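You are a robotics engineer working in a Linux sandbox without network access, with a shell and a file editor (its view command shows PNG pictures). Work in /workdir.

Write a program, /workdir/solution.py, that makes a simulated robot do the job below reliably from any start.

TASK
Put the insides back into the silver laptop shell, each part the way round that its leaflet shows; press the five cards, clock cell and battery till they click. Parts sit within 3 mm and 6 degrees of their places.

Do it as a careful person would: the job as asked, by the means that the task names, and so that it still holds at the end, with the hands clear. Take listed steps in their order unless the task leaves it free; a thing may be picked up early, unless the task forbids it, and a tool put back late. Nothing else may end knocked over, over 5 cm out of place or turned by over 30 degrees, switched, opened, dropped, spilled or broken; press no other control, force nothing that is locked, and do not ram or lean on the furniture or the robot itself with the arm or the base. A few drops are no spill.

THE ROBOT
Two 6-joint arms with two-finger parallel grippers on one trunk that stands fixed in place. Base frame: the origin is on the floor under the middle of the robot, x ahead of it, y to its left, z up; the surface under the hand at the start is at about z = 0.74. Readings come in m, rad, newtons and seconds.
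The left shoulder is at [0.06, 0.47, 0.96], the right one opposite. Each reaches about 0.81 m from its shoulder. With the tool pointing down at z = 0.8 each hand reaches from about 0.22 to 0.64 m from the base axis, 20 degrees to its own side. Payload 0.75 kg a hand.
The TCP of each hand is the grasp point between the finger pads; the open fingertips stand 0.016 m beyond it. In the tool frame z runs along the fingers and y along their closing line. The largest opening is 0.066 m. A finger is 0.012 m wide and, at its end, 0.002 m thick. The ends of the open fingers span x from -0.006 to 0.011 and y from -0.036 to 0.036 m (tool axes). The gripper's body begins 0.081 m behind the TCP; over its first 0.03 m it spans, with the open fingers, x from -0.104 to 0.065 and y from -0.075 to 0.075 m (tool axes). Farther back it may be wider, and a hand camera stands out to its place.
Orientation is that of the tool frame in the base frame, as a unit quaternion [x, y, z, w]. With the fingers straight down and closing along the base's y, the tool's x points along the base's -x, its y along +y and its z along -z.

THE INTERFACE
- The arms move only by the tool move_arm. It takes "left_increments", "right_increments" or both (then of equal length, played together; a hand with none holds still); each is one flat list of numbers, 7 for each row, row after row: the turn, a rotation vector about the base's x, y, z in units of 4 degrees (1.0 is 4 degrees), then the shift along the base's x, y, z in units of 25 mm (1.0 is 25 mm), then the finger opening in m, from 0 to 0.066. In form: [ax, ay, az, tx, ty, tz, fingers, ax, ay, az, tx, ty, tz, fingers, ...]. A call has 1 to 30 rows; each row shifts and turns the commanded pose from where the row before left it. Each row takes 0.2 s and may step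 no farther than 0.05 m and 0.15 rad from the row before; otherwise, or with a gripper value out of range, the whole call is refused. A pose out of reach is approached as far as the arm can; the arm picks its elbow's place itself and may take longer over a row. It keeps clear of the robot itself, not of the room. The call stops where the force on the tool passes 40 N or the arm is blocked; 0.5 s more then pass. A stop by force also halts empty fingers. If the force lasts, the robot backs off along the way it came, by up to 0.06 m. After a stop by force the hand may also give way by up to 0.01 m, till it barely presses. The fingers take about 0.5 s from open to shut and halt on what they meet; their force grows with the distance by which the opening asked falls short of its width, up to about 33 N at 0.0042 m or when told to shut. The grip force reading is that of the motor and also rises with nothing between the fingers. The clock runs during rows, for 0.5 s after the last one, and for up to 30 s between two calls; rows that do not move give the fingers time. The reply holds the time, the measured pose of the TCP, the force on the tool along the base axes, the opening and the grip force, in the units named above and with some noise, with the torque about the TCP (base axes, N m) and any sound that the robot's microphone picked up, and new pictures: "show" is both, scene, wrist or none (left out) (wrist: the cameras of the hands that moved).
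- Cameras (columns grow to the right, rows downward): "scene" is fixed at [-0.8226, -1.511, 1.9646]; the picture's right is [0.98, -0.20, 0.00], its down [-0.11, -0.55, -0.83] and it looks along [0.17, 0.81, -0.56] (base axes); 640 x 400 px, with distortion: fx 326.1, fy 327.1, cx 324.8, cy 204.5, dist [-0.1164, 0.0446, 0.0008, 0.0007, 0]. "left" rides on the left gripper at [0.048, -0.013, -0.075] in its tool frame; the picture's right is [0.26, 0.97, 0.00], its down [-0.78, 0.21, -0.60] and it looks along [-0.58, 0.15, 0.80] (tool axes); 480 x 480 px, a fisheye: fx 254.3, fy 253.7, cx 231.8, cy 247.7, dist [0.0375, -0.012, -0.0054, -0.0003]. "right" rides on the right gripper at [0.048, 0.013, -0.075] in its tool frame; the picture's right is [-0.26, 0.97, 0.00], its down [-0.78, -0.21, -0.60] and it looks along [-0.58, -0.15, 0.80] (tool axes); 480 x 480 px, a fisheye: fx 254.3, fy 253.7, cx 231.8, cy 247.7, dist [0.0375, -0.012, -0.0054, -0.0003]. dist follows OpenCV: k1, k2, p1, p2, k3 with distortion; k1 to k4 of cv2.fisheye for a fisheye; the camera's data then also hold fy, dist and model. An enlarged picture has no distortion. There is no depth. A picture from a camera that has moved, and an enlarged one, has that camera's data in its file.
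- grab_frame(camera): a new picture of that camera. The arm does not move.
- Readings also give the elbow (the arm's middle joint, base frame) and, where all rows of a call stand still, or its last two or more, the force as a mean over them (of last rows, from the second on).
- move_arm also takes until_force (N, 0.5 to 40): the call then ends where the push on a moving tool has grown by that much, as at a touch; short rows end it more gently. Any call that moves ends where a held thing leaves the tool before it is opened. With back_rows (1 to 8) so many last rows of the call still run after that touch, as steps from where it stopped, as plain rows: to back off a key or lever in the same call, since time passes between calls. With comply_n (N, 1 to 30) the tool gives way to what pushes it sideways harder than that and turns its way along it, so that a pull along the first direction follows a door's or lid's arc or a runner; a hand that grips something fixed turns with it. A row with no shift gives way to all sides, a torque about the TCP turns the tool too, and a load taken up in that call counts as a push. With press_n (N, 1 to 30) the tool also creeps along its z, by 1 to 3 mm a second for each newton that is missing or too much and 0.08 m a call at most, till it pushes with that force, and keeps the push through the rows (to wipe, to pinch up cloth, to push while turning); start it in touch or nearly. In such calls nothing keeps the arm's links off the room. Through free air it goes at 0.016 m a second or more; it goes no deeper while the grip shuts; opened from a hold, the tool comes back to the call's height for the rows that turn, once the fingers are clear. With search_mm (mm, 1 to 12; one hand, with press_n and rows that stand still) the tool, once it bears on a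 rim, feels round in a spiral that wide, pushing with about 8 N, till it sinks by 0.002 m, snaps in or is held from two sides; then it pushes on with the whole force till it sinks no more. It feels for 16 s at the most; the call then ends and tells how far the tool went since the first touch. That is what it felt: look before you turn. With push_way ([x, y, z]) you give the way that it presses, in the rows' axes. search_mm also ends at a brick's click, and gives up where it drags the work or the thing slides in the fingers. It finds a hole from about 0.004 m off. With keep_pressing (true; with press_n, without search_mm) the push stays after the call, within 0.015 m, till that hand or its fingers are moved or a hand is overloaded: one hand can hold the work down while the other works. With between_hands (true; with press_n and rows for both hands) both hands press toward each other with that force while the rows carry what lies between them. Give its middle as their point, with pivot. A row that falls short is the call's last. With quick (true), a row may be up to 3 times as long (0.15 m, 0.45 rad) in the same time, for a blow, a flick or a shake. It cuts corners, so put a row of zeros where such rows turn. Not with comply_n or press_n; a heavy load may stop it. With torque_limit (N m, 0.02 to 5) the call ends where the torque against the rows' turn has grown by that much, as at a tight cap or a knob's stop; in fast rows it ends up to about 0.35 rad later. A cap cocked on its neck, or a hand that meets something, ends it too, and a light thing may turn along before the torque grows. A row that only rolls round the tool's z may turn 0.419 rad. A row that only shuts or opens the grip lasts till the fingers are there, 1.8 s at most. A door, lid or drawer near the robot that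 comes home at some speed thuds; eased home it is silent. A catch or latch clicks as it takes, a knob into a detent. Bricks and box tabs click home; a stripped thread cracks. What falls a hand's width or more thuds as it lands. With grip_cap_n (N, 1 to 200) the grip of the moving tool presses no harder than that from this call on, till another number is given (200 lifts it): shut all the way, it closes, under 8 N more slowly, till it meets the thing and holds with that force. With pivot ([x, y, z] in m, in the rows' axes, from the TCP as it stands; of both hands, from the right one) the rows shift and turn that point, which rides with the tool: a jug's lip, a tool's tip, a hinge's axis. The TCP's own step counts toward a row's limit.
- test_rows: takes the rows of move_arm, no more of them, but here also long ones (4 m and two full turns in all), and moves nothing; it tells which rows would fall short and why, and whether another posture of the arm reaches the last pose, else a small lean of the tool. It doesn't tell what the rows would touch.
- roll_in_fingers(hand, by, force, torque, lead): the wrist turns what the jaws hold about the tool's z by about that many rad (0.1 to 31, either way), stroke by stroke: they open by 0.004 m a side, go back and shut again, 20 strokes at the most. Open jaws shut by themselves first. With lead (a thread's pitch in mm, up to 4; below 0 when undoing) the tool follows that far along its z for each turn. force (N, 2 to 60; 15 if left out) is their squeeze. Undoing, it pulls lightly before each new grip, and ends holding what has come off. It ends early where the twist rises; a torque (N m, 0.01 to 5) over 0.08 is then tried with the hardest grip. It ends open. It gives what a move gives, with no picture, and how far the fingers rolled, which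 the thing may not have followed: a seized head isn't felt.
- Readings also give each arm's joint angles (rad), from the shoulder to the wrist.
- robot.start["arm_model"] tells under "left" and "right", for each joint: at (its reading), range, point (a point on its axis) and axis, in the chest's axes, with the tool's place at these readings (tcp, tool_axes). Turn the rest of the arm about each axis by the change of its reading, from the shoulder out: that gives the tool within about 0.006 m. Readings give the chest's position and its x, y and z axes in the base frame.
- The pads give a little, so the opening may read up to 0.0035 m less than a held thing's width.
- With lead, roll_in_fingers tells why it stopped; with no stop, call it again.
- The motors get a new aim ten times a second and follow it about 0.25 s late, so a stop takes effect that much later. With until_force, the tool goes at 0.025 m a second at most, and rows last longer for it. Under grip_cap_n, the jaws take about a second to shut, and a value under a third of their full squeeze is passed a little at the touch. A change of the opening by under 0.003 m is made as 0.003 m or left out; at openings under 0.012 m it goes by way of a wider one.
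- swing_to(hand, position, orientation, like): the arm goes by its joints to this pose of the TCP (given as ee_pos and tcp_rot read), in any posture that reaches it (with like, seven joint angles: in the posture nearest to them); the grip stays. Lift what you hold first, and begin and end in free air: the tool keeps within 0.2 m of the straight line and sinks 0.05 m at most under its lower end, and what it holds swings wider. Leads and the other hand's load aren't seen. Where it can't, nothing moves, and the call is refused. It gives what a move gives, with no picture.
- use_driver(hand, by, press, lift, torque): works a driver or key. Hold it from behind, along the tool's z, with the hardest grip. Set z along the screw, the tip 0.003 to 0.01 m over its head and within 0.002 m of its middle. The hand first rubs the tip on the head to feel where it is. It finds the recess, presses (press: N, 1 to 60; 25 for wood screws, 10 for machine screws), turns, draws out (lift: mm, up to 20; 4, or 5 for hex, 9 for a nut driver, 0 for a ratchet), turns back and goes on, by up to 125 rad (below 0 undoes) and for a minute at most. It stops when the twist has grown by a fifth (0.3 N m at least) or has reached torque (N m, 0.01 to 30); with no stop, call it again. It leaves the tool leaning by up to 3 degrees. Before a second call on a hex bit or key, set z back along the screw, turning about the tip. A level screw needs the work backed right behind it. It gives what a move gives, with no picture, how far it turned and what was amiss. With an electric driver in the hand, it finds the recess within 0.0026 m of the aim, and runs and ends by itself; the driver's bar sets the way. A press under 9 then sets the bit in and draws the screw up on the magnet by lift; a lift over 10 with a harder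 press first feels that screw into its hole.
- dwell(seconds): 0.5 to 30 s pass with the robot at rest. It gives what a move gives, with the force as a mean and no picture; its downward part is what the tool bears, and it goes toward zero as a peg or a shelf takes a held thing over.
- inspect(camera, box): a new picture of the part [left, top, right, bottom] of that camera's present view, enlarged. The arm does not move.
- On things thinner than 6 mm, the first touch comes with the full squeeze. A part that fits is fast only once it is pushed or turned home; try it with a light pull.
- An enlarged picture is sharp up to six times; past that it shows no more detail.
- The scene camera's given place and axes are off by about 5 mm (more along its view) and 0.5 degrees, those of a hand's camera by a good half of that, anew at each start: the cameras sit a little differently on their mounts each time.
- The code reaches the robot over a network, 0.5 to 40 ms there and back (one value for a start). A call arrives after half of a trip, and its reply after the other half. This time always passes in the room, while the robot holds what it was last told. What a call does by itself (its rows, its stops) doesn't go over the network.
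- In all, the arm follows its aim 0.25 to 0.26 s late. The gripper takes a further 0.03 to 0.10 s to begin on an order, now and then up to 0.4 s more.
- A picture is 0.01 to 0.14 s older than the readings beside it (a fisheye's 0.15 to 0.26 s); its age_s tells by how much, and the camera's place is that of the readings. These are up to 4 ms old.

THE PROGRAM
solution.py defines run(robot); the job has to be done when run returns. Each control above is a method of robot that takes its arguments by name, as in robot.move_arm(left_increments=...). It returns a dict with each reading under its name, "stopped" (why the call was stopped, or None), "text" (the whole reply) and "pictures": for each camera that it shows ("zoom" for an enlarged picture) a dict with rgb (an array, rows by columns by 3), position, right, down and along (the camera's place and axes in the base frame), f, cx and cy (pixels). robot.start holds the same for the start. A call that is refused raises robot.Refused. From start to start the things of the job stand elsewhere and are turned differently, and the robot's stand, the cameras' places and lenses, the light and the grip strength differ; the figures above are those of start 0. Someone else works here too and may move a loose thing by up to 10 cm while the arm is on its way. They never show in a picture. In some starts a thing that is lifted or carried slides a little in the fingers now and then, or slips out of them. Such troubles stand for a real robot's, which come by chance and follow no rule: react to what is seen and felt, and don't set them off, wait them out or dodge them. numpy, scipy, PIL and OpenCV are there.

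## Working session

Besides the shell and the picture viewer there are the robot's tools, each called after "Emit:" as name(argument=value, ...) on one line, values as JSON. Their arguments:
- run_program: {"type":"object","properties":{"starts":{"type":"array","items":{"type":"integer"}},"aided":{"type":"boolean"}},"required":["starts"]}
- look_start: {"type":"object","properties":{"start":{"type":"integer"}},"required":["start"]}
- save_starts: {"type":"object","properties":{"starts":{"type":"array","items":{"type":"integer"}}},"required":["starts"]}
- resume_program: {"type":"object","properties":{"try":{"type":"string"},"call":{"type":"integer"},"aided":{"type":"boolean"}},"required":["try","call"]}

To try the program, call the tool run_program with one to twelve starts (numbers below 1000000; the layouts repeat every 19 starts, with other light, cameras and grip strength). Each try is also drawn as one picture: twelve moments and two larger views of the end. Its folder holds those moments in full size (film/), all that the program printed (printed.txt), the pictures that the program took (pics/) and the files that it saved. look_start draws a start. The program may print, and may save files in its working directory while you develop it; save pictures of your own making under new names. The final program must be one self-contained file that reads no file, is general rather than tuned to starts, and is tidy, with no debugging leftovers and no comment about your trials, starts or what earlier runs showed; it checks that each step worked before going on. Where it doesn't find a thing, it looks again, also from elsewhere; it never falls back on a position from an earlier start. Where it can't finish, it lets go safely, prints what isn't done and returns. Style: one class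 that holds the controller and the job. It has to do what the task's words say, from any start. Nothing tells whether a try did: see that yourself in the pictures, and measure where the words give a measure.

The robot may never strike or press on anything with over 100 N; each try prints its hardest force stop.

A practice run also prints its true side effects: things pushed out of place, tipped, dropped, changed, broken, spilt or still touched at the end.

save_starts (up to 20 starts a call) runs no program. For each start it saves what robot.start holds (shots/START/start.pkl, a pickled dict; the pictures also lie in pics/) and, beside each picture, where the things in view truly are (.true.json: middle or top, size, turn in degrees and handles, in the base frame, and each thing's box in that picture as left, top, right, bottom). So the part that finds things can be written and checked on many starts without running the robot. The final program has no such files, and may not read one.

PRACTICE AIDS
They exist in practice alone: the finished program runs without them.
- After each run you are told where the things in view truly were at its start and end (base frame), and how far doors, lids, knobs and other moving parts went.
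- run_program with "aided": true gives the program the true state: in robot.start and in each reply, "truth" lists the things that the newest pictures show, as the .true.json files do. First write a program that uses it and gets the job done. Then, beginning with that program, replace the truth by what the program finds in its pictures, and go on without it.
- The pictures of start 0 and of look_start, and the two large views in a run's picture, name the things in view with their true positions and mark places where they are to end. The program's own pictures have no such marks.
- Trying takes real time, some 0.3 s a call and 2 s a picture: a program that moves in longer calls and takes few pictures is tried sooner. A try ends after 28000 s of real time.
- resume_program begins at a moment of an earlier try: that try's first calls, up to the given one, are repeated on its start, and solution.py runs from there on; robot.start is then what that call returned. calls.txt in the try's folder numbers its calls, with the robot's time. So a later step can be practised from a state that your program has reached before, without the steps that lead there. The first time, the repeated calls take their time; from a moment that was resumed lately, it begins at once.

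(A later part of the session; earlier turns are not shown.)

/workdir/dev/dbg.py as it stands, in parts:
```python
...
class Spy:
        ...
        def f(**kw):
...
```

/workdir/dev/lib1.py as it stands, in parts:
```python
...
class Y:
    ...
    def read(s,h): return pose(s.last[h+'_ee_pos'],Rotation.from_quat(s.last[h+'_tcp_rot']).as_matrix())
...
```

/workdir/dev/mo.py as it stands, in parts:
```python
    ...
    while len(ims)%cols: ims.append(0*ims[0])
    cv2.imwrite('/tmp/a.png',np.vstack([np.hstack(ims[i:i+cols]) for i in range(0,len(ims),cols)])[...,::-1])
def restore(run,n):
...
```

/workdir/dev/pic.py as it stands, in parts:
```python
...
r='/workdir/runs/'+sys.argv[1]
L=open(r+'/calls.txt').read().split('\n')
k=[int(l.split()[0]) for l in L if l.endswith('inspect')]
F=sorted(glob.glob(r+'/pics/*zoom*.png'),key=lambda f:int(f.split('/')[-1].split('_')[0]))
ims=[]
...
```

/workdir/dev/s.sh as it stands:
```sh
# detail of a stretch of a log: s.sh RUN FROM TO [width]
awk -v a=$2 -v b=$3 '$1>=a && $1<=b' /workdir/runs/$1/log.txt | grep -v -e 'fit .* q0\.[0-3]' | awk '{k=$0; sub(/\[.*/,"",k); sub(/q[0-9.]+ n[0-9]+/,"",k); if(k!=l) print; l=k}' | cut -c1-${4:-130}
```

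Emit:
run_program(starts=[133,135,137,139,141,143,145], aided=true)

```text
start 133: the program ran to its end; ended at 2733 s after 1448 calls; force stops 0; side effects: none; picture: runs/066_start133/film.png
truly, at the start (base frame, m): silver laptop shell middle [0.413, 0.029, 0.749], turned 96.0 degrees; blue main board middle [0.376, 0.353, 0.748], turned -89.0 degrees; black blower middle [0.321, 0.521, 0.745], turned -95.0 degrees; disk caddy middle [0.444, 0.5, 0.745], turned -87.0 degrees; slim disc drive middle [0.39, -0.257, 0.747], turned -90.0 degrees; card reader middle [0.283, -0.407, 0.744], turned 92.0 degrees; small port board middle [0.433, -0.375, 0.744], turned -38.0 degrees; yellow charging jack middle [0.287, -0.315, 0.747], turned -154.0 degrees; small speaker middle [0.588, 0.287, 0.746], turned -88.0 degrees; left lid hinge middle [0.673, 0.413, 0.766], turned -49.0 degrees; small speaker middle [0.616, -0.101, 0.746], turned -66.0 degrees; right lid hinge middle [0.666, 0.35, 0.766], turned 83.0 degrees; copper heat pipe middle [0.56, 0.419, 0.753], turned -86.0 degrees; dual core chip middle [0.657, -0.416, 0.755], turned 5.0 degrees; long battery block middle [0.629, 0.092, 0.749], turned -76.0 degrees; memory card middle [0.645, -0.286, 0.754], turned 95.0 degrees
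truly, at the end (base frame, m): silver laptop shell middle [0.412, 0.032, 0.749], turned 97.0 degrees; blue main board middle [0.441, 0.012, 0.756], turned 97.0 degrees; black blower middle [0.396, -0.098, 0.749], turned 98.0 degrees; disk caddy middle [0.444, 0.5, 0.745], turned -87.0 degrees; slim disc drive middle [0.39, -0.257, 0.747], turned -90.0 degrees; card reader middle [0.493, 0.135, 0.748], turned 97.0 degrees; small port board middle [0.376, -0.224, 0.757], turned 56.0 degrees; yellow charging jack middle [0.504, 0.181, 0.751], turned 97.0 degrees; small speaker middle [0.302, 0.143, 0.75], turned 97.0 degrees; left lid hinge middle [0.673, 0.413, 0.766], turned -49.0 degrees; small speaker middle [0.331, -0.1, 0.75], turned 97.0 degrees; right lid hinge middle [0.666, 0.35, 0.766], turned 83.0 degrees; copper heat pipe middle [0.393, -0.083, 0.752], turned 96.0 degrees; dual core chip middle [0.388, -0.03, 0.753], turned 97.0 degrees; long battery block middle [0.629, 0.092, 0.749], turned -76.0 degrees; memory card middle [0.475, 0.066, 0.754], turned 96.0 degrees
t=2733 NOT DONE: [('port', 'it was not found')]

start 135: the program ran to its end; ended at 2255 s after 1267 calls; force stops 1, the hardest at 40 N; side effects: none; picture: runs/066_start135/film.png
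truly, at the start (base frame, m): silver laptop shell middle [0.376, -0.015, 0.749], turned 88.0 degrees; blue main board middle [0.374, 0.28, 0.748], turned -85.0 degrees; black blower middle [0.281, 0.459, 0.745], turned 2.0 degrees; disk caddy middle [0.378, 0.445, 0.745], turned 168.0 degrees; slim disc drive middle [0.313, -0.322, 0.747], turned 19.0 degrees; card reader middle [0.355, -0.456, 0.744], turned 45.0 degrees; small port board middle [0.713, -0.354, 0.744], turned 32.0 degrees; yellow charging jack middle [0.421, -0.291, 0.747], turned 164.0 degrees; small speaker middle [0.716, 0.337, 0.746], turned -43.0 degrees; left lid hinge middle [0.568, 0.166, 0.766], turned 79.0 degrees; small speaker middle [0.728, -0.267, 0.746], turned 179.0 degrees; right lid hinge middle [0.631, 0.091, 0.766], turned 82.0 degrees; copper heat pipe middle [0.55, 0.312, 0.753], turned -95.0 degrees; dual core chip middle [0.585, -0.461, 0.755], turned 1.0 degrees; long battery block middle [0.613, -0.072, 0.749], turned 119.0 degrees; memory card middle [0.583, -0.265, 0.754], turned -89.0 degrees
truly, at the end (base frame, m): silver laptop shell middle [0.377, -0.01, 0.749], turned 89.0 degrees; blue main board middle [0.402, -0.032, 0.756], turned 89.0 degrees; black blower middle [0.343, -0.137, 0.749], turned 90.0 degrees; disk caddy middle [0.378, 0.445, 0.745], turned 168.0 degrees; slim disc drive middle [0.313, -0.322, 0.747], turned 19.0 degrees; card reader middle [0.47, 0.081, 0.748], turned 89.0 degrees; yellow charging jack middle [0.488, 0.124, 0.751], turned 89.0 degrees; small speaker middle [0.283, 0.114, 0.75], turned -91.0 degrees; left lid hinge middle [0.568, 0.166, 0.766], turned 79.0 degrees; small speaker middle [0.278, -0.13, 0.75], turned -91.0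 degrees; right lid hinge middle [0.631, 0.091, 0.766], turned 82.0 degrees; copper heat pipe middle [0.343, -0.121, 0.752], turned 89.0 degrees; dual core chip middle [0.343, -0.066, 0.753], turned 89.0 degrees; long battery block middle [0.613, -0.072, 0.749], turned 119.0 degrees; memory card middle [0.443, 0.016, 0.754], turned 88.0 degrees; storage card middle [0.344, -0.025, 0.754], turned 89.0 degrees
t=2255 NOT DONE: []

start 137: the program ran to its end; ended at 4155 s after 2501 calls; force stops 0; side effects: lap sink is still touched; picture: runs/066_start137/film.png
truly, at the start (base frame, m): silver laptop shell middle [0.372, 0.053, 0.749], turned -86.0 degrees; blue main board middle [0.327, 0.34, 0.748], turned -88.0 degrees; black blower middle [0.228, 0.514, 0.745], turned 88.0 degrees; disk caddy middle [0.333, 0.489, 0.745], turned -39.0 degrees; slim disc drive middle [0.292, -0.242, 0.747], turned 158.0 degrees; card reader middle [0.296, -0.39, 0.744], turned -55.0 degrees; small port board middle [0.214, -0.365, 0.744], turned 109.0 degrees; small speaker middle [0.587, 0.279, 0.746], turned -63.0 degrees; left lid hinge middle [0.502, 0.562, 0.766], turned -170.0 degrees; small speaker middle [0.664, -0.336, 0.746], turned -178.0 degrees; right lid hinge middle [0.577, 0.181, 0.766], turned 161.0 degrees; copper heat pipe middle [0.631, 0.397, 0.746], turned 12.0 degrees; dual core chip middle [0.547, -0.38, 0.755], turned 1.0 degrees; long battery block middle [0.579, 0.021, 0.749], turned 104.0 degrees; memory card middle [0.542, -0.184, 0.754], turned -89.0 degrees; memory card middle [0.544, -0.249, 0.754], turned 91.0 degrees
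truly, at the end (base frame, m): silver laptop shell middle [0.371, 0.053, 0.749], turned -86.0 degrees; blue main board middle [0.339, 0.076, 0.761], turned -91.0 degrees; black blower middle [0.394, 0.183, 0.749], turned -86.0 degrees; disk caddy middle [0.333, 0.489, 0.745], turned -39.0 degrees; slim disc drive middle [0.292, -0.242, 0.747], turned 158.0 degrees; card reader middle [0.285, -0.045, 0.748], turned -86.0 degrees; small port board middle [0.29, -0.116, 0.748], turned -86.0 degrees; yellow charging jack middle [0.272, -0.09, 0.751], turned -86.0 degrees; small speaker middle [0.459, 0.181, 0.75], turned -86.0 degrees; left lid hinge middle [0.502, 0.562, 0.766], turned -170.0 degrees; right lid hinge middle [0.577, 0.181, 0.766], turned 161.0 degrees; copper heat pipe middle [0.391, 0.184, 0.759], turned -45.0 degrees; long battery block middle [0.579, 0.021, 0.749], turned 104.0 degrees; memory card middle [0.297, 0.027, 0.76], turned -91.0 degrees; memory card middle [0.385, 0.026, 0.755], turned -91.0 degrees; radio card middle [0.324, 0.113, 0.763], turned -91.0 degrees
WATCHDOG
t=4155 NOT DONE: [('pipe', 'the board is not where it was'), ('radio', 'the board is not where it was')]

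start 139: the program ran to its end; ended at 3640 s after 1997 calls; force stops 0; side effects: none; picture: runs/066_start139/film.png
truly, at the start (base frame, m): silver laptop shell middle [0.435, -0.055, 0.749], turned -88.0 degrees; blue main board middle [0.378, 0.244, 0.748], turned -84.0 degrees; black blower middle [0.295, 0.384, 0.745], turned -96.0 degrees; disk caddy middle [0.417, 0.42, 0.745], turned -55.0 degrees; slim disc drive middle [0.352, -0.334, 0.747], turned -97.0 degrees; card reader middle [0.399, -0.53, 0.744], turned 95.0 degrees; small port board middle [0.267, -0.096, 0.744], turned 33.0 degrees; yellow charging jack middle [0.332, -0.455, 0.747], turned 85.0 degrees; small speaker middle [0.631, -0.225, 0.746], turned 64.0 degrees; left lid hinge middle [0.605, 0.128, 0.766], turned -43.0 degrees; small speaker middle [0.69, -0.283, 0.746], turned 161.0 degrees; right lid hinge middle [0.692, 0.284, 0.766], turned -176.0 degrees; copper heat pipe middle [0.619, 0.212, 0.746], turned 3.0 degrees; dual core chip middle [0.604, -0.487, 0.755], turned 8.0 degrees; long battery block middle [0.635, -0.044, 0.749], turned -94.0 degrees; memory card middle [0.575, -0.294, 0.754], turned -82.0 degrees
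truly, at the end (base frame, m): silver laptop shell middle [0.438, -0.054, 0.749], turned -89.0 degrees; blue main board middle [0.413, -0.032, 0.756], turned -89.0 degrees; black blower middle [0.468, 0.075, 0.749], turned -90.0 degrees; disk caddy middle [0.417, 0.42, 0.745], turned -55.0 degrees; slim disc drive middle [0.352, -0.334, 0.747], turned -97.0 degrees; small port board middle [0.35, -0.219, 0.748], turned -89.0 degrees; small speaker middle [0.532, 0.071, 0.75], turned -89.0 degrees; left lid hinge middle [0.604, 0.127, 0.766], turned -44.0 degrees; small speaker middle [0.536, -0.174, 0.75], turned -89.0 degrees; right lid hinge middle [0.692, 0.284, 0.766], turned -176.0 degrees; copper heat pipe middle [0.562, 0.172, 0.75], turned 168.0 degrees; dual core chip middle [0.469, 0.005, 0.753], turned -89.0 degrees; long battery block middle [0.635, -0.044, 0.749], turned -94.0 degrees; memory card middle [0.461, -0.08, 0.754], turned -89.0 degrees; memory card middle [0.373, -0.082, 0.754], turned -89.0 degrees; storage card middle [0.47, -0.037, 0.754], turned -88.0 degrees
t=3640 NOT DONE: [('pipe', 'it was not found')]

start 141: the program ran to its end; ended at 2749 s after 1470 calls; force stops 0; side effects: none; picture: runs/066_start141/film.png
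truly, at the start (base frame, m): silver laptop shell middle [0.347, -0.016, 0.749], turned -88.0 degrees; blue main board middle [0.325, 0.313, 0.748], turned -114.0 degrees; black blower middle [0.259, 0.497, 0.745], turned -73.0 degrees; disk caddy middle [0.563, 0.51, 0.745], turned -76.0 degrees; slim disc drive middle [0.289, -0.315, 0.747], turned -93.0 degrees; card reader middle [0.221, -0.48, 0.744], turned -26.0 degrees; small port board middle [0.297, -0.494, 0.744], turned -173.0 degrees; yellow charging jack middle [0.311, -0.412, 0.747], turned 51.0 degrees; small speaker middle [0.57, -0.186, 0.746], turned -22.0 degrees; small speaker middle [0.692, -0.396, 0.746], turned -83.0 degrees; copper heat pipe middle [0.571, 0.258, 0.745], turned -164.0 degrees; dual core chip middle [0.528, -0.47, 0.755], turned 3.0 degrees; long battery block middle [0.585, 0.025, 0.749], turned -75.0 degrees; memory card middle [0.517, -0.275, 0.754], turned -87.0 degrees; memory card middle [0.52, -0.339, 0.754], turned 93.0 degrees; storage card middle [0.528, -0.402, 0.754], turned -87.0 degrees
truly, at the end (base frame, m): silver laptop shell middle [0.347, -0.016, 0.749], turned -88.0 degrees; blue main board middle [0.321, 0.005, 0.756], turned -88.0 degrees; black blower middle [0.374, 0.113, 0.749], turned -87.0 degrees; disk caddy middle [0.563, 0.51, 0.745], turned -76.0 degrees; slim disc drive middle [0.289, -0.315, 0.747], turned -93.0 degrees; card reader middle [0.259, -0.112, 0.748], turned -88.0 degrees; small speaker middle [0.438, 0.11, 0.75], turned -88.0 degrees; left lid hinge middle [0.606, 0.396, 0.766], turned -98.0 degrees; small speaker middle [0.448, -0.134, 0.75], turned -88.0 degrees; copper heat pipe middle [0.376, 0.097, 0.752], turned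 -88.0 degrees; dual core chip middle [0.377, 0.042, 0.753], turned -88.0 degrees; long battery block middle [0.585, 0.025, 0.749], turned -75.0 degrees; memory card middle [0.37, -0.043, 0.754], turned -88.0 degrees; memory card middle [0.282, -0.046, 0.754], turned -88.0 degrees; storage card middle [0.379, 0.001, 0.754], turned -89.0 degrees; radio card middle [0.303, 0.046, 0.754], turned -89.0 degrees
t=2749 NOT DONE: [('cell', 'it was not found')]

start 143: the program ran to its end; ended at 3910 s after 2501 calls; force stops 0; side effects: lap speaker right is still touched; picture: runs/066_start143/film.png
truly, at the start (base frame, m): silver laptop shell middle [0.323, 0.045, 0.749], turned -95.0 degrees; blue main board middle [0.254, 0.346, 0.748], turned -86.0 degrees; black blower middle [0.209, 0.503, 0.745], turned 177.0 degrees; disk caddy middle [0.327, 0.493, 0.745], turned -87.0 degrees; slim disc drive middle [0.248, -0.274, 0.747], turned -86.0 degrees; card reader middle [0.274, -0.461, 0.744], turned 43.0 degrees; small port board middle [0.255, -0.379, 0.744], turned 66.0 degrees; yellow charging jack middle [0.205, -0.433, 0.747], turned -80.0 degrees; small speaker middle [0.568, 0.222, 0.746], turned -153.0 degrees; left lid hinge middle [0.531, 0.556, 0.766], turned -1.0 degrees; small speaker middle [0.692, -0.332, 0.746], turned -95.0 degrees; right lid hinge middle [0.551, 0.454, 0.766], turned -70.0 degrees; copper heat pipe middle [0.641, 0.343, 0.743], turned -164.0 degrees; dual core chip middle [0.486, -0.405, 0.755], turned 5.0 degrees; long battery block middle [0.548, 0.079, 0.749], turned -79.0 degrees; memory card middle [0.467, -0.21, 0.754], turned -85.0 degrees
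truly, at the end (base frame, m): silver laptop shell middle [0.32, 0.045, 0.749], turned -95.0 degrees; blue main board middle [0.297, 0.07, 0.756], turned -95.0 degrees; black blower middle [0.362, 0.17, 0.749], turned -94.0 degrees; disk caddy middle [0.327, 0.493, 0.745], turned -87.0 degrees; slim disc drive middle [0.248, -0.274, 0.747], turned -86.0 degrees; card reader middle [0.221, -0.038, 0.748], turned -95.0 degrees; small port board middle [0.216, -0.11, 0.748], turned -95.0 degrees; yellow charging jack middle [0.202, -0.082, 0.751], turned -95.0 degrees; small speaker middle [0.426, 0.159, 0.75], turned -95.0 degrees; left lid hinge middle [0.531, 0.556, 0.766], turned -1.0 degrees; small speaker middle [0.335, -0.166, 0.746], turned 85.0 degrees; right lid hinge middle [0.551, 0.454, 0.766], turned -70.0 degrees; copper heat pipe middle [0.641, 0.343, 0.743], turned -164.0 degrees; dual core chip middle [0.408, -0.043, 0.746], turned -67.0 degrees; long battery block middle [0.548, 0.079, 0.749], turned -79.0 degrees; memory card middle [0.253, 0.023, 0.754], turned -95.0 degrees
WATCHDOG
t=3910 NOT DONE: [('chip', 'it was not found'), ('pipe', 'its turn did not come'), ('cell', 'it was not found'), ('radio', 'the fingers missed it'), ('storage', 'it slipped out of the fingers'), ('speaker', 'it would not go into its place')]

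start 145: the program ran to its end; ended at 3306 s after 1796 calls; force stops 0; side effects: none; picture: runs/066_start145/film.png
truly, at the start (base frame, m): silver laptop shell middle [0.365, 0.135, 0.749], turned -91.0 degrees; blue main board middle [0.318, 0.458, 0.748], turned -88.0 degrees; black blower middle [0.26, 0.629, 0.745], turned 154.0 degrees; disk caddy middle [0.387, 0.587, 0.745], turned -87.0 degrees; slim disc drive middle [0.308, -0.149, 0.747], turned -88.0 degrees; card reader middle [0.279, -0.319, 0.744], turned -26.0 degrees; small port board middle [0.355, -0.264, 0.744], turned -4.0 degrees; yellow charging jack middle [0.287, -0.258, 0.747], turned -112.0 degrees; small speaker middle [0.653, 0.409, 0.746], turned 156.0 degrees; left lid hinge middle [0.591, 0.369, 0.766], turned 158.0 degrees; small speaker middle [0.548, -0.061, 0.746], turned -109.0 degrees; right lid hinge middle [0.66, 0.519, 0.766], turned 15.0 degrees; copper heat pipe middle [0.503, 0.521, 0.753], turned -88.0 degrees; dual core chip middle [0.54, -0.337, 0.755], turned 2.0 degrees; long battery block middle [0.602, 0.161, 0.749], turned -96.0 degrees; memory card middle [0.533, -0.141, 0.754], turned -88.0 degrees
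truly, at the end (base frame, m): silver laptop shell middle [0.408, 0.125, 0.749], turned -89.0 degrees; blue main board middle [0.383, 0.147, 0.756], turned -89.0 degrees; black blower middle [0.438, 0.253, 0.749], turned -88.0 degrees; disk caddy middle [0.387, 0.587, 0.745], turned -87.0 degrees; slim disc drive middle [0.308, -0.149, 0.747], turned -88.0 degrees; card reader middle [0.317, 0.032, 0.748], turned -89.0 degrees; small port board middle [0.314, -0.043, 0.756], turned -95.0 degrees; yellow charging jack middle [0.31, -0.028, 0.752], turned -95.0 degrees; small speaker middle [0.503, 0.248, 0.75], turned 91.0 degrees; left lid hinge middle [0.591, 0.369, 0.766], turned 158.0 degrees; small speaker middle [0.505, 0.003, 0.75], turned -89.0 degrees; right lid hinge middle [0.66, 0.519, 0.766], turned 15.0 degrees; copper heat pipe middle [0.438, 0.237, 0.752], turned -88.0 degrees; dual core chip middle [0.44, 0.183, 0.753], turned -89.0 degrees; long battery block middle [0.602, 0.161, 0.749], turned -96.0 degrees; memory card middle [0.431, 0.098, 0.754], turned -90.0 degrees
t=3306 NOT DONE: [('jack', 'it was not found'), ('storage', 'it was not found'), ('port', 'it was not found')]
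```

```bash
cd /workdir; for r in runs/066_*; do echo "$r drops $(grep -c DEVDROP $r/log.txt) real $(grep -c 'STOPPED.*left the tool' $r/log.txt) dislodge $(grep -c dislodging $r/log.txt) tip $(grep -c '> tip_over' $r/log.txt) sweeps $(grep -c '> sweep' $r/log.txt)"; done; grep -h -e DEVDROP -e 'dislodging' -e 'SETBACK in locate' -e 'STOPPED' -e 'inspect.*True' -e '> tip_over' -e 'make_room' runs/066_start133/log.txt | cut -c1-140
```

```text
runs/066_start133 drops 9 real 4 dislodge 0 tip 1 sweeps 7
runs/066_start135 drops 14 real 0 dislodge 0 tip 2 sweeps 1
runs/066_start137 drops 14 real 6 dislodge 0 tip 4 sweeps 6
runs/066_start139 drops 10 real 2 dislodge 2 tip 6 sweeps 9
runs/066_start141 drops 12 real 1 dislodge 1 tip 5 sweeps 7
runs/066_start143 drops 14 real 3 dislodge 4 tip 3 sweeps 3
runs/066_start145 drops 14 real 0 dislodge 2 tip 1 sweeps 11
121    inspect blower True [-0.5 -0.1 -0.0 | -0.7 0.3 0.1][-0.5 -0.1 0.0 | -0.0 -0.0 0.1]
134 DEVDROP jack 6 35 [308.5 -237.0 45.5 | -14.3 -26.3 159.5]
212    inspect jack True [0.3 0.3 0.3 | 0.5 -0.5 -0.1][0.3 0.3 0.0 | -0.0 0.0 -0.1]
249    inspect board True [-0.7 -0.3 -0.8 | 0.6 -0.2 0.0][-0.7 -0.3 0.0 | -0.0 -0.0 0.0]
262 DEVDROP chip 11 21 [435.4 -84.4 45.7 | -0.5 0.3 83.5]
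312   SETBACK in locate it was not found
329 DEVDROP memory 11 20 [417.0 28.3 45.2 | 0.4 0.6 96.7]
407    inspect memory True [-0.1 0.1 1.4 | -0.2 -1.1 -0.0][-0.1 0.1 0.0 | -0.0 -0.0 -0.0]
428 DEVDROP memory 28 47 [421.0 -60.1 59.5 | -5.5 -35.1 74.7]
454    STOPPED stopped in row 15 (right hand): the held thing left the tool; the commanded pose is now the measured one
498    inspect memory True [-0.2 -0.0 1.7 | 0.2 -0.6 -0.3][-0.2 -0.0 0.0 | 0.0 0.0 -0.3]
535    inspect cell True [-0.1 0.6 1.6 | -0.9 -1.2 -134.8][-0.1 0.6 0.0 | 0.0 0.0 -134.8]
555 DEVDROP modem 9 15 [516.8 -24.0 45.2 | -0.1 -0.4 96.3]
578   SETBACK in locate the fingers missed it
614  > tip_over right
660    inspect modem True [0.1 0.1 2.1 | 0.2 -1.2 -0.4][0.1 0.1 0.0 | -0.0 -0.0 -0.4]
703    inspect radio True [-0.1 -2.7 1.3 | -0.4 0.7 -0.9][-0.1 0.2 0.0 | -0.0 -0.0 -0.9]
719 DEVDROP storage 17 28 [417.4 -415.1 44.0 | 1.3 -2.6 168.7]
774 DEVDROP port 16 32 [370.1 -114.0 45.8 | 4.7 -7.1 112.8]
822   SETBACK in locate it was not found
875 DEVDROP reader 10 13 [507.2 137.4 33.9 | -0.2 -0.3 97.0]
956    STOPPED stopped in row 4 (left hand): the held thing left the tool; the commanded pose is now the measured one
962    inspect reader True [-0.3 0.3 -0.0 | -1.0 -0.5 0.0][-0.3 0.3 0.0 | -0.0 -0.0 0.0]
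1003    inspect speaker True [-0.4 -0.7 0.6 | 2.8 6.8 179.1][-0.4 -0.6 0.0 | 0.0 0.0 179.1]
1039    inspect speaker True [0.4 0.2 -0.0 | -0.4 0.3 180.0][0.4 0.3 -0.0 | -0.0 -0.0 -179.9]
1043    inspect jack True [-0.2 -0.1 0.4 | 0.1 -0.5 0.1][-0.2 -0.1 0.0 | 0.0 0.0 0.1]
1047    inspect reader True [-0.5 0.3 0.1 | -0.4 -0.3 -0.1][-0.5 0.2 0.0 | 0.0 0.0 -0.1]
1053    inspect speaker True [-0.5 -0.5 0.8 | 2.2 4.5 179.3][-0.5 -0.5 0.0 | -0.0 0.0 179.4]
1059    inspect speaker True [0.3 0.3 -0.0 | 0.5 0.3 -179.9][0.3 0.3 0.0 | -0.0 0.0 -179.8]
1130    inspect chip True [0.3 -0.2 -0.7 | -0.2 -0.1 -0.0][0.3 -0.2 0.0 | -0.0 -0.0 -0.0]
1143 DEVDROP pipe 12 25 [362.3 410.5 90.2 | -2.1 -2.7 -10.7]
1162    STOPPED stopped in row 9 (left hand): the held thing left the tool; the commanded pose is now the measured one
1208    inspect pipe True [0.9 0.5 -2.2 | 1.5 -1.2 0.8][0.9 0.6 0.0 | 0.0 0.0 0.6]
1223    STOPPED stopped in row 28 (right hand): the held thing left the tool; the commanded pose is now the measured one
1272    inspect storage True [0.1 0.4 1.7 | -1.0 0.5 -0.9][0.0 0.4 0.0 | 0.0 -0.0 -0.9]
1315   SETBACK in locate it was not found
1321    inspect jack True [-0.4 -0.0 0.5 | 0.5 -0.7 0.2][-0.4 -0.0 -0.0 | 0.0 0.0 0.2]
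1327    inspect pipe True [0.7 1.1 -2.1 | 1.3 -1.5 -0.1][0.7 1.2 0.0 | -0.0 -0.0 -0.1]
1333    inspect reader True [0.3 0.1 -0.1 | -0.4 0.1 -0.2][0.3 0.1 0.0 | -0.0 0.0 -0.2]
1339    inspect speaker True [-0.3 -0.3 0.6 | 1.8 5.0 179.4][-0.3 -0.3 0.0 | -0.0 0.0 179.5]
1345    inspect speaker True [0.3 0.3 0.2 | 0.3 0.4 -179.9][0.3 0.4 0.0 | 0.0 -0.0 -179.9]
1418   SETBACK in locate it was not found
1424    inspect jack True [0.3 -0.2 0.1 | 0.2 -0.5 0.2][0.3 -0.2 0.0 | 0.0 0.0 0.2]
1430    inspect pipe True [0.8 1.1 -2.5 | 1.3 -1.7 -0.1][0.9 1.2 -0.0 | 0.0 0.0 -0.1]
1436    inspect reader True [0.4 0.1 -0.1 | -0.6 -0.0 -0.2][0.3 0.1 0.0 | -0.0 -0.0 -0.2]
1442    inspect speaker True [-0.2 -0.1 0.4 | 0.2 2.7 179.6][-0.2 -0.1 0.0 | 0.0 0.0 179.7]
1448    inspect speaker True [0.3 0.3 -0.1 | 0.4 0.7 -179.8][0.4 0.3 0.0 | 0.0 0.0 -179.9]
```

```bash
cd /workdir; for r in 137 139 141 143 145; do echo "== $r"; grep -h -e DEVDROP -e 'dislodging' -e 'SETBACK in locate' -e 'SETBACK in insert' -e 'SETBACK in pick' -e 'STOPPED' -e 'press .*True' -e 'inspect.*False' -e '> tip_over' -e 'make_room' runs/066_start$r/log.txt | cut -c1-110 | sed 's/stopped in row//; s/; the commanded.*//' | awk '{k=$0; sub(/^[0-9]+/,"",k); if(k==l) c++; else {if(c) print "      x" c+1; c=0; print}; l=k}' | head -70; done
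```

```text
== 137
134 DEVDROP jack 8 27 [436.3 -317.6 42.2 | 0.0 -0.5 -88.8]
186   SETBACK in locate it was not found
235 DEVDROP chip 2 38 [528.4 -343.7 45.3 | 0.5 -2.7 -15.3]
285    STOPPED  4 (left hand): the held thing left the tool
      x2
393 DEVDROP memory 29 39 [403.2 11.6 44.1 | -3.4 -1.4 -74.5]
393   SETBACK in insert it slipped out of the fingers
417 DEVDROP memory 12 16 [392.6 29.1 39.2 | 0.0 0.1 -85.1]
417   SETBACK in insert it slipped out of the fingers
425    inspect memory False [-1.1 -12.6 -0.6 | 0.4 1.8 6.3][0.2 -3.7 0.1 | 0.0 0.0 0.5]
462    press memory True
476 DEVDROP memory 8 16 [303.4 22.4 42.8 | -0.2 -0.0 -85.3]
476   SETBACK in insert it slipped out of the fingers
483    inspect memory False [-2.3 -4.9 0.6 | 2.2 4.2 -0.2][-0.0 -4.8 0.1 | 0.0 0.0 0.3]
569    press memory True
582 DEVDROP cell 2 19 [412.1 -216.0 41.2 | -2.0 -1.1 -5.7]
582   SETBACK in insert it slipped out of the fingers
630    press cell True
645 DEVDROP modem 26 36 [291.6 87.3 43.7 | 1.5 -5.2 -73.4]
645   SETBACK in insert it slipped out of the fingers
690    press modem True
703 DEVDROP radio 12 17 [320.6 111.2 36.5 | -0.1 -0.3 -85.4]
703   SETBACK in insert it slipped out of the fingers
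711    inspect radio False [2.7 -10.4 1.1 | 1.2 1.4 -0.5][3.8 -4.6 0.1 | 0.0 0.0 0.1]
723    inspect radio False [2.9 -9.4 4.4 | 1.7 2.2 0.8][3.8 -4.5 0.1 | 0.0 0.0 0.1]
737   SETBACK in pick the fingers missed it
737   SETBACK in locate the fingers missed it
744    inspect radio False [1.5 2.9 2.6 | 35.6 0.3 -175.5][0.7 2.7 -0.2 | -39.5 -5.4 174.7]
758  > tip_over left
759    STOPPED  8 (left hand): the held thing left the tool
759   SETBACK in locate it slipped out of the fingers
787   SETBACK in insert the board is not where it was
      x2
857 DEVDROP storage 16 19 [402.8 73.1 42.5 | 0.6 -0.2 -86.0]
857   SETBACK in insert it slipped out of the fingers
892    STOPPED  13 (left hand): the held thing left the tool
961   SETBACK in insert the board is not where it was
      x4
1100 DEVDROP port 9 16 [372.8 -396.0 35.6 | -0.4 0.2 -176.1]
1176 DEVDROP reader 14 18 [283.1 -39.7 31.2 | 0.0 0.0 -85.5]
1176   SETBACK in insert it slipped out of the fingers
1276 DEVDROP speaker 24 40 [436.7 -334.4 49.1 | -26.0 -20.0 173.1]
1286   SETBACK in pick it has moved
1286   SETBACK in locate it has moved
1296   SETBACK in pick it has moved
1296   SETBACK in locate it has moved
1312   SETBACK in pick the fingers missed it
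1312   SETBACK in locate the fingers missed it
1323   SETBACK in pick it has moved
1323   SETBACK in locate it has moved
1332   SETBACK in pick it has moved
1332   SETBACK in locate it has moved
1339    inspect pipe False [1.3 -2.9 3.5 | 1.9 -5.9 8.5][1.2 -2.6 2.9 | 2.4 -5.4 8.4]
1429  > tip_over right
      x2
1460   SETBACK in pick it has moved
1505  > tip_over right
1561   SETBACK in insert the board is not where it was
1579    inspect pipe False [1.6 -4.9 3.0 | -0.6 -6.5 9.3][1.6 -4.9 3.0 | -0.6 -6.5 9.3]
1593 DEVDROP pipe 13 15 [395.7 174.0 35.0 | -0.2 -0.3 -95.1]
1593   SETBACK in insert it slipped out of the fingers
1597    inspect pipe False [3.1 3.2 3.9 | -0.3 -7.2 0.9][3.1 3.2 3.9 | -0.3 -7.2 0.9]
1718    inspect pipe False [0.9 0.2 -0.8 | -1.0 -3.6 0.1][0.8 0.3 -0.7 | -0.6 -3.5 0.1]
1792    inspect pipe False [1.4 0.8 -0.8 | -0.9 -3.7 0.5][1.4 0.7 -0.8 | -0.8 -3.7 0.5]
1834    inspect pipe False [0.7 -0.1 -0.8 | -1.2 -3.7 0.2][0.7 -0.0 -0.9 | -0.9 -3.7 0.2]
1847   SETBACK in insert the board is not where it was
1867    inspect pipe False [1.6 1.0 -0.9 | -1.3 -3.8 0.3][1.6 1.1 -0.9 | -1.1 -3.8 0.3]
1883   SETBACK in insert the board is not where it was
1898    inspect pipe False [1.4 -0.5 -0.5 | -1.6 -3.8 0.8][1.4 -0.3 -0.6 | -1.2 -3.8 0.7]
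1912   SETBACK in insert the board is not where it was
== 139
247 DEVDROP pipe 26 52 [549.5 154.8 119.9 | -47.0 19.7 158.6]
247   SETBACK in insert it slipped out of the fingers
289   SETBACK in locate it was not found
331    press memory True
342 DEVDROP memory 21 28 [372.0 -86.4 41.5 | 0.1 -0.0 -89.0]
342   SETBACK in insert it slipped out of the fingers
348    inspect memory False [-2.7 -2.4 0.1 | -2.6 1.0 -0.5][-0.5 -1.0 0.1 | -0.0 -0.0 0.1]
352    dislodging fallen memory ('right', '[412.0 -63.7 22.3 | 88.7 156.6 0.0]', array([-80.4, -48.3,   0. ]))
382 DEVDROP memory 8 13 [371.7 -87.4 39.1 | 0.2 -0.2 -89.2]
382   SETBACK in insert it slipped out of the fingers
390    inspect memory False [-3.4 -2.8 -0.3 | -2.2 -0.0 0.9][1.0 -1.1 0.1 | -0.0 -0.0 -0.1]
433    press memory True
446 DEVDROP cell 6 20 [418.2 -227.0 45.2 | -1.4 -0.0 0.4]
446   SETBACK in insert it slipped out of the fingers
476  > tip_over right
506    STOPPED  4 (right hand): the held thing left the tool
506   SETBACK in locate it slipped out of the fingers
      x2
526    STOPPED  3 (right hand): the held thing left the tool
526   SETBACK in locate it slipped out of the fingers
543  > tip_over right
      x2
587   SETBACK in pick it has moved
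587   SETBACK in locate it has moved
      x3
609   SETBACK in pick the fingers missed it
609   SETBACK in locate the fingers missed it
632  > tip_over right
763    press cell True
775 DEVDROP modem 9 40 [447.6 -261.6 43.6 | -1.1 -6.9 41.4]
775   SETBACK in insert it slipped out of the fingers
831    press modem True
845 DEVDROP radio 9 17 [393.5 4.3 42.7 | 0.0 -0.2 -88.9]
845   SETBACK in insert it slipped out of the fingers
852    inspect radio False [-2.2 -10.0 -0.9 | 0.5 1.3 0.4][0.5 -3.5 0.1 | -0.0 -0.0 0.3]
865   SETBACK in pick the fingers missed it
865   SETBACK in locate the fingers missed it
872    inspect radio False [-1.5 2.5 -0.9 | -39.0 -13.4 171.6][-2.3 -2.0 -0.6 | -40.5 -5.7 174.8]
879   SETBACK in pick it has moved
879   SETBACK in locate it has moved
887    inspect radio False [-1.6 2.3 -0.3 | -38.5 -15.0 171.6][-0.4 -2.6 0.6 | -42.6 -5.7 173.6]
894   SETBACK in pick it has moved
894   SETBACK in locate it has moved
902    inspect radio False [-1.5 2.5 -0.6 | -38.9 -13.5 171.2][-0.6 -2.6 0.6 | -42.0 -6.3 173.6]
908   SETBACK in pick it has moved
908   SETBACK in locate it has moved
916    inspect radio False [-1.5 2.5 -0.4 | -36.9 -14.0 171.8][-0.5 -2.1 0.7 | -41.4 -6.9 173.5]
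938   SETBACK in pick the fingers missed it
938   SETBACK in locate the fingers missed it
944    inspect radio False [1.8 1.7 2.2 | -34.4 -11.5 172.2][1.7 -4.4 1.1 | -38.8 -6.1 174.4]
958 DEVDROP storage 2 19 [567.8 -329.4 41.5 | -0.7 -0.2 -83.9]
958   SETBACK in insert it slipped out of the fingers
974  > tip_over right
1059    press storage True
1108 DEVDROP reader 15 26 [357.8 -217.9 42.9 | 0.5 0.1 -118.8]
1108   SETBACK in insert it slipped out of the fingers
1284 DEVDROP speaker 10 22 [369.5 -98.3 43.3 | -1.8 -2.6 -26.7]
1345   SETBACK in pick the fingers missed it
1345   SETBACK in locate the fingers missed it
1365   SETBACK in pick the fingers missed it
1365   SETBACK in locate the fingers missed it
1383   SETBACK in pick the fingers missed it
1383   SETBACK in locate the fingers missed it
1391    dislodging fallen speaker ('right', '[538.8 -211.8 25.0 | 180.0 0.7 0.0]', array([-0.1, 19. ,  0. ]))
1419  > tip_over right
1572    inspect speaker False [0.4 -3.7 3.3 | -1.1 12.2 179.5][0.4 -3.7 3.3 | -1.1 12.2 179.5]
1654 DEVDROP speaker 21 29 [540.4 -181.4 43.9 | -0.1 0.2 -89.6]
1654   SETBACK in insert it slipped out of the fingers
1660    inspect speaker False [3.8 -4.0 1.3 | 0.9 0.4 0.0][3.0 1.6 1.0 | -0.0 -0.0 -0.2]
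1667   SETBACK in pick it has moved
== 141
131 DEVDROP jack 30 32 [243.3 -155.0 29.8 | -0.0 0.0 -87.2]
131   SETBACK in insert it slipped out of the fingers
139    inspect jack False [-2.0 -3.3 1.5 | -0.3 1.2 -0.5][-0.7 -1.6 1.0 | 0.0 0.0 -0.1]
164  > tip_over right
      x2
193   SETBACK in pick it has moved
211  > tip_over right
223   SETBACK in pick it has moved
223   SETBACK in locate it has moved
      x2
234    dislodging sidelong jack ('right', '[541.7 -122.1 -0.5 | 124.1 130.4 0.0]', array([-19. ,  -0.9,   0. ]
278   SETBACK in pick it has moved
278   SETBACK in locate it has moved
      x3
286   SETBACK in pick it has moved
312  > tip_over right
404 DEVDROP chip 19 34 [415.8 -84.2 49.1 | 5.2 18.8 -154.0]
404   SETBACK in insert it slipped out of the fingers
512 DEVDROP pipe 20 28 [372.8 102.3 59.9 | 0.2 -0.1 -87.3]
512   SETBACK in insert it slipped out of the fingers
518    inspect pipe False [0.8 -1.1 8.5 | -0.6 -1.2 -2.0][0.5 0.1 8.2 | 0.0 0.0 -0.1]
601 DEVDROP memory 23 32 [340.2 -174.9 45.2 | 0.4 0.2 92.7]
653    press memory True
      x2
697 DEVDROP cell 17 20 [254.8 2.9 37.4 | 0.1 0.1 2.9]
697   SETBACK in insert it slipped out of the fingers
705    inspect cell False [2.6 0.4 0.3 | 3.2 -0.3 90.0][-1.6 1.8 1.3 | -0.3 -0.2 90.0]
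732   SETBACK in pick the fingers missed it
732   SETBACK in locate the fingers missed it
787   SETBACK in locate it was not found
804 DEVDROP modem 38 40 [254.7 45.1 40.4 | 0.1 -0.0 -87.2]
804   SETBACK in insert it slipped out of the fingers
813    press modem True
826 DEVDROP radio 6 17 [338.8 -51.0 45.0 | -0.1 0.4 -86.3]
826   SETBACK in insert it slipped out of the fingers
851 DEVDROP radio 5 17 [347.5 -72.3 42.7 | -0.0 0.7 -86.4]
851   SETBACK in insert it slipped out of the fingers
906 DEVDROP storage 18 20 [374.7 6.0 41.0 | 0.3 0.1 -86.8]
906   SETBACK in insert it slipped out of the fingers
913    inspect storage False [-1.9 -3.2 2.2 | -1.9 -1.1 3.6][-1.9 -3.2 2.2 | -1.9 -1.1 3.6]
976    press storage True
991 DEVDROP port 16 18 [260.6 -182.3 30.8 | 0.6 0.0 -87.5]
991   SETBACK in insert it slipped out of the fingers
1011 DEVDROP reader 13 15 [368.6 -464.1 26.4 | 0.1 -0.2 -87.0]
1044    STOPPED  4 (right hand): the held thing left the tool
1063 DEVDROP speaker 40 47 [278.3 102.5 43.4 | -0.0 0.1 -86.8]
1088  > tip_over left
1286   SETBACK in locate it was not found
1328    press radio True
1434   SETBACK in locate it was not found
== 143
95 DEVDROP blower 13 21 [367.8 169.8 42.8 | 0.3 0.1 -95.4]
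95   SETBACK in insert it slipped out of the fingers
101    inspect blower False [-4.1 -6.9 0.7 | 0.5 -1.8 -2.0][-1.4 -1.4 0.0 | 0.0 -0.0 -0.1]
164 DEVDROP jack 14 19 [205.5 -83.3 30.5 | -0.0 -0.5 -95.1]
164   SETBACK in insert it slipped out of the fingers
172    inspect jack False [2.3 -5.3 2.2 | 1.2 0.9 0.5][0.6 -0.2 1.0 | 0.0 -0.0 0.1]
193   SETBACK in pick the fingers missed it
193   SETBACK in locate the fingers missed it
232  > tip_over right
348 DEVDROP chip 14 29 [401.8 -63.1 49.6 | -4.2 -14.8 -62.5]
348   SETBACK in insert it slipped out of the fingers
370 DEVDROP chip 10 17 [362.7 99.7 44.5 | 0.0 -0.3 -95.0]
370   SETBACK in insert it slipped out of the fingers
377    inspect chip False [-1.6 -4.2 0.6 | -1.3 3.4 0.9][-0.7 -0.2 -0.4 | 0.0 -0.0 -0.1]
424   SETBACK in locate it was not found
438 DEVDROP memory 2 26 [453.4 -230.4 43.2 | -0.1 -1.7 122.5]
438   SETBACK in insert it slipped out of the fingers
480    press memory True
      x2
529    STOPPED  9 (right hand): the held thing left the tool
529   SETBACK in insert it slipped out of the fingers
550    STOPPED  5 (right hand): the held thing left the tool
550   SETBACK in insert it slipped out of the fingers
576  > tip_over right
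595 DEVDROP cell 12 19 [239.5 69.9 42.3 | -0.0 -0.0 99.8]
595   SETBACK in insert it slipped out of the fingers
602    inspect cell False [1.7 1.4 2.2 | -2.5 -2.3 -165.1][1.5 -0.6 0.7 | 0.0 0.0 -165.1]
616    dislodging fallen cell ('right', '[340.2 -18.9 8.9 | -101.4 111.7 32.0]', array([20.7, -2. ,  0. ]))
626    dislodging fallen cell ('right', '[340.0 -19.7 7.8 | -122.3 -111.0 -21.6]', array([20.7, -2. ,  0. ]))
649   SETBACK in pick the fingers missed it
649   SETBACK in locate the fingers missed it
      x3
666  > tip_over right
667    STOPPED  11 (right hand): the held thing left the tool
667   SETBACK in locate it slipped out of the fingers
721   SETBACK in locate it was not found
738 DEVDROP modem 19 27 [288.6 -34.0 43.5 | -0.1 0.1 -4.9]
768 DEVDROP modem 18 28 [253.4 96.5 38.6 | 4.5 -1.0 -83.2]
768   SETBACK in insert it slipped out of the fingers
810    press modem True
823 DEVDROP radio 12 17 [289.2 111.2 37.9 | 0.2 0.1 -95.1]
823   SETBACK in insert it slipped out of the fingers
831    inspect radio False [-0.2 -2.3 -1.4 | -1.1 0.4 0.3][0.4 -0.9 0.1 | 0.0 -0.0 -0.1]
853   SETBACK in pick the fingers missed it
853   SETBACK in locate the fingers missed it
859    inspect radio False [1.0 7.9 1.4 | -13.8 11.8 90.2][-1.0 8.6 -0.6 | -10.0 12.8 88.4]
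885   SETBACK in pick the fingers missed it
885   SETBACK in locate the fingers missed it
892    inspect radio False [1.0 4.5 1.8 | -11.8 10.8 90.0][-0.7 6.9 -0.8 | -9.1 12.2 90.6]
907   SETBACK in pick the fingers missed it
907   SETBACK in locate the fingers missed it
913    inspect radio False [-0.9 4.1 -1.4 | -1.3 9.3 90.1][-2.4 6.5 -0.8 | -8.8 12.3 88.7]
917    dislodging fallen radio ('left', '[288.4 89.1 13.0 | 110.9 -121.0 19.6]', array([ 6. , 68.9,  0. ]))
921   SETBACK in locate the fingers met something beside it
927    inspect radio False [-1.0 4.0 -1.5 | -1.2 8.8 90.3][-1.9 4.2 -0.1 | -9.0 12.8 89.5]
942   SETBACK in pick the fingers missed it
942   SETBACK in locate the fingers missed it
948    inspect radio False [-0.8 4.0 -2.5 | -3.1 3.4 90.3][-1.1 4.2 -1.3 | -8.5 12.7 89.3]
960 DEVDROP storage 3 19 [441.3 -208.4 43.5 | -1.5 -0.2 -87.4]
960   SETBACK in insert it slipped out of the fingers
978   SETBACK in pick the fingers missed it
978   SETBACK in locate the fingers missed it
993   SETBACK in pick the fingers missed it
993   SETBACK in locate the fingers missed it
1008   SETBACK in pick the fingers missed it
1008   SETBACK in locate the fingers missed it
1015    dislodging fallen storage ('right', '[428.1 -224.0 3.8 | 171.8 -53.9 0.0]', array([37.9, 54.4,  0. ]))
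1050 DEVDROP storage 12 19 [355.8 57.2 42.6 | 0.2 -0.1 -94.2]
1050   SETBACK in insert it slipped out of the fingers
1058    inspect storage False [-0.1 -2.2 -1.5 | -0.6 1.9 0.1][0.4 -1.4 0.1 | 0.0 -0.0 0.3]
== 145
135 DEVDROP jack 11 16 [255.7 1.3 32.4 | -0.0 -0.3 -91.5]
135   SETBACK in insert it slipped out of the fingers
143    inspect jack False [-0.5 -3.2 0.1 | 1.2 1.0 0.1][0.2 -0.1 0.0 | 0.0 -0.0 0.2]
150   SETBACK in pick it has moved
150   SETBACK in locate it has moved
158    inspect jack False [0.1 -7.9 9.2 | -64.9 -1.0 -0.4][0.2 -7.4 8.1 | -64.4 -0.0 0.0]
209   SETBACK in locate it was not found
255 DEVDROP chip 17 19 [331.5 -2.1 37.2 | 0.4 -0.6 -1.5]
306 DEVDROP pipe 17 23 [404.7 246.7 34.9 | 0.3 -0.4 -91.6]
306   SETBACK in insert it slipped out of the fingers
312    inspect pipe False [-10.5 5.4 5.2 | -0.5 3.8 3.0][-10.5 5.4 5.2 | -0.5 3.8 3.0]
362 DEVDROP memory 17 49 [449.2 -77.1 55.9 | -11.4 -24.8 153.2]
428    press memory True
445 DEVDROP memory 10 50 [484.3 -149.5 53.2 | 14.3 -8.5 23.0]
519    press memory True
533 DEVDROP cell 30 38 [280.6 157.0 45.5 | -0.2 0.1 148.6]
533   SETBACK in insert it slipped out of the fingers
540    inspect cell False [-1.5 2.4 -2.3 | -1.1 -3.6 -119.7][0.2 0.7 0.7 | 0.0 -0.0 -119.7]
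570  > tip_over right
590 DEVDROP cell 11 26 [421.8 -34.6 43.2 | 0.3 -0.3 36.0]
590   SETBACK in insert it slipped out of the fingers
643    press cell True
656 DEVDROP modem 14 16 [268.5 38.3 34.0 | 0.3 -0.2 88.7]
702    press modem True
715 DEVDROP radio 6 15 [291.9 13.2 44.1 | -0.1 -0.3 -90.7]
800    press radio True
813 DEVDROP storage 12 17 [329.3 -4.8 32.9 | -0.1 0.4 -91.4]
824   SETBACK in pick it has moved
824   SETBACK in locate it has moved
835   SETBACK in pick it has moved
835   SETBACK in locate it has moved
847   SETBACK in pick it has moved
847   SETBACK in locate it has moved
858   SETBACK in pick it has moved
858   SETBACK in locate it has moved
868   SETBACK in pick it has moved
868   SETBACK in locate it has moved
886 DEVDROP port 12 27 [299.2 -113.1 60.4 | 0.4 1.8 -60.9]
886   SETBACK in insert it slipped out of the fingers
1018    inspect port False [2.7 -6.9 13.5 | 3.9 0.6 0.5][-0.5 -0.6 15.0 | -1.7 0.2 0.0]
1067   SETBACK in pick it has moved
1116   SETBACK in locate it was not found
1132 DEVDROP reader 19 21 [268.0 46.2 32.1 | 0.4 -0.4 -91.3]
1132   SETBACK in insert it slipped out of the fingers
1140    inspect reader False [-3.5 -1.2 2.7 | -1.7 5.4 12.2][-3.5 -1.2 2.6 | -1.4 5.2 12.1]
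1200 DEVDROP speaker 8 24 [559.7 329.4 85.9 | -0.5 0.6 -58.3]
1200   SETBACK in insert it slipped out of the fingers
1377   SETBACK in locate it was not found
1396 DEVDROP storage 12 15 [402.9 150.5 38.6 | 0.1 0.3 -92.0]
1396   SETBACK in insert it slipped out of the fingers
1403    inspect storage False [-0.1 2.3 -1.5 | 1.0 2.9 -0.4][-1.5 2.7 0.1 | 0.0 -0.0 -0.2]
1418   SETBACK in pick the fingers missed it
1418   SETBACK in locate the fingers missed it
1424    inspect storage False [2.4 2.0 5.4 | 1.2 23.3 0.3][2.7 4.2 5.7 | 0.2 20.9 0.0]
1439   SETBACK in pick the fingers missed it
1439   SETBACK in locate the fingers missed it
1445    inspect storage False [2.5 -0.3 5.4 | 0.6 23.2 0.3][2.6 4.1 5.2 | 0.4 22.5 0.0]
1460   SETBACK in pick the fingers missed it
1460   SETBACK in locate the fingers missed it
1467    inspect storage False [2.3 -0.4 4.8 | 1.1 22.4 0.2][3.1 0.9 4.3 | 0.4 23.0 0.2]
1471    dislodging fallen storage ('left', '[369.2 134.5 23.7 | 92.9 154.2 0.0]', array([69.9, 36.9,  0. ]))
1494   SETBACK in pick the fingers missed it
1494   SETBACK in locate the fingers missed it
      x2
1523   SETBACK in pick the fingers missed it
1523   SETBACK in locate the fingers missed it
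1563   SETBACK in locate it was not found
      x2
1676   SETBACK in pick the fingers missed it
1676   SETBACK in locate the fingers missed it
```

```bash
cd /workdir; cat > dev/pics.py <<'EOF'
# pics.py 066_start137:711,723 066_start139:852 ... -> /tmp/a.png
import glob,cv2,numpy as np,sys
ims=[];S=320
for arg in sys.argv[1:]:
    r,ns=arg.split(':');r=glob.glob('/workdir/runs/'+r.replace('_','_start'))[0]
    L=open(r+'/calls.txt').read().split('\n')
    k=[int(l.split()[0]) for l in L if l.endswith('inspect')]
    F=sorted(glob.glob(r+'/pics/*zoom*.png'),key=lambda f:int(f.split('/')[-1].split('_')[0]))
    for n in ns.split(','):
        i=np.argmin(np.abs(np.array(k)-int(n)));im=cv2.resize(cv2.imread(F[i]),(S,S));cv2.putText(im,arg.split(':')[0][4:]+':'+str(k[i]),(5,15),0,.5,(255,0,255));ims.append(im)
while len(ims)>5 and len(ims)%5: ims.append(0*ims[0])
cv2.imwrite('/tmp/a.png',np.vstack([np.hstack(ims[i:i+5]) for i in range(0,len(ims),5)]))
EOF
python3 dev/pics.py 066_137:711,723,727,744,787 066_139:852,856,872,876,944 066_143:831,837,859,892,948; bash dev/s.sh 066_start137 703 790 170 | grep -v 'fit '
```

```text
703 DEVDROP radio 12 17 [320.6 111.2 36.5 | -0.1 -0.3 -85.4]
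703   SETBACK in insert it slipped out of the fingers
703 LETGO RuntimeError: it slipped out of the fingers
704  > follow_shell
711    inspect radio False [2.7 -10.4 1.1 | 1.2 1.4 -0.5][3.8 -4.6 0.1 | 0.0 0.0 0.1]
711 STATE radio t=1352 cpu=149
713    examine radio False q0.36 [321.9 117.3 13.0 | -0.3 -0.2 -85.4] []
715    examine fallen radio False q0.60 [321.8 115.8 13.2 | -24.2 17.0 91.5] []
717  > spot radio
717 LETGO ValueError: min() iterable argument is empty
717  > follow_shell
723    inspect radio False [2.9 -9.4 4.4 | 1.7 2.2 0.8][3.8 -4.5 0.1 | 0.0 0.0 0.1]
723 STATE radio t=1372 cpu=155
725    examine radio False q0.38 [321.7 117.2 12.6 | -0.6 0.3 -85.5] []
727    examine fallen radio True q0.43 [321.7 116.5 14.6 | -16.1 -23.8 -85.3] []
727    route fallen radio c0.7 left w27 tip[-3.  -0.   2.6] lean36 
727  > pick fallen radio
733    lower h 0.2 miss [-0.3  0.  -0.2  0.6] bear 3.2/4.7
734    pinch gap 0.6 F 0.0
737   SETBACK in pick the fingers missed it
737   SETBACK in locate the fingers missed it
737 LETGO RuntimeError: the fingers missed it
737  > follow_shell
744    inspect radio False [1.5 2.9 2.6 | 35.6 0.3 -175.5][0.7 2.7 -0.2 | -39.5 -5.4 174.7]
744 STATE radio t=1414 cpu=161
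746    examine radio False q0.45 [321.9 116.6 13.3 | -18.2 -23.2 -84.4] []
748    examine fallen radio True q0.44 [327.0 117.1 13.5 | -24.3 -18.0 -82.3] []
748    route fallen radio c3.3 left w27 tip[-3.  -0.   2.6] lean36 
748  > pick fallen radio
756    lower h -2.3 miss [-0.2  1.1  2.3 -1. ] bear 2.3/5.2
757    pinch gap 21.8 F 9.5
758  > tip_over left
759    STOPPED stopped in row 8 (left hand): the held thing left the tool; the commanded pose is now the measured one
759   SETBACK in tip_over it slipped out of the fingers
759   SETBACK in locate it slipped out of the fingers
759 LETGO RuntimeError: it slipped out of the fingers
759  > follow_shell
761   SETBACK in register the shell is not where it was
763 STATE radio t=1452 cpu=167
765    examine radio False q0.55 [321.4 158.8 16.2 | -54.7 -48.5 -85.1] []
767    examine fallen radio False q0.49 [322.4 148.9 14.6 | 15.5 11.3 83.1] []
769  > spot radio
769  > spot fallen radio
771  > spot radio
773    marking 0.69 green
773    examine radio True q0.80 [334.3 47.6 19.2 | 2.3 -0.1 72.9] []
773   at [334.3 47.6 19.2 | 2.3 -0.1 72.9]
773    route radio c0.7 left w27 tip[-0.3  0.   0.2] lean-6 
773  > pick radio
779    lower h -1.1 miss [ 0.5 -0.7  1.1  1.8] bear 3.9/5.2
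780    hop miss [ 0.1 -0.7  0.5  1.8]
780    lower h -0.5 miss [ 0.1 -0.7  0.5  1.8] bear 1.5/5.2
781    pinch gap 26.4 F 9.6
783    route radio c0.4 left w27 tip[ 0.9  0.2 -0.5] lean-6 
783  > insert left
787   SETBACK in register the board is not where it was
787   SETBACK in insert the board is not where it was
787 LETGO RuntimeError: the board is not where it was
787  > put_down left
```

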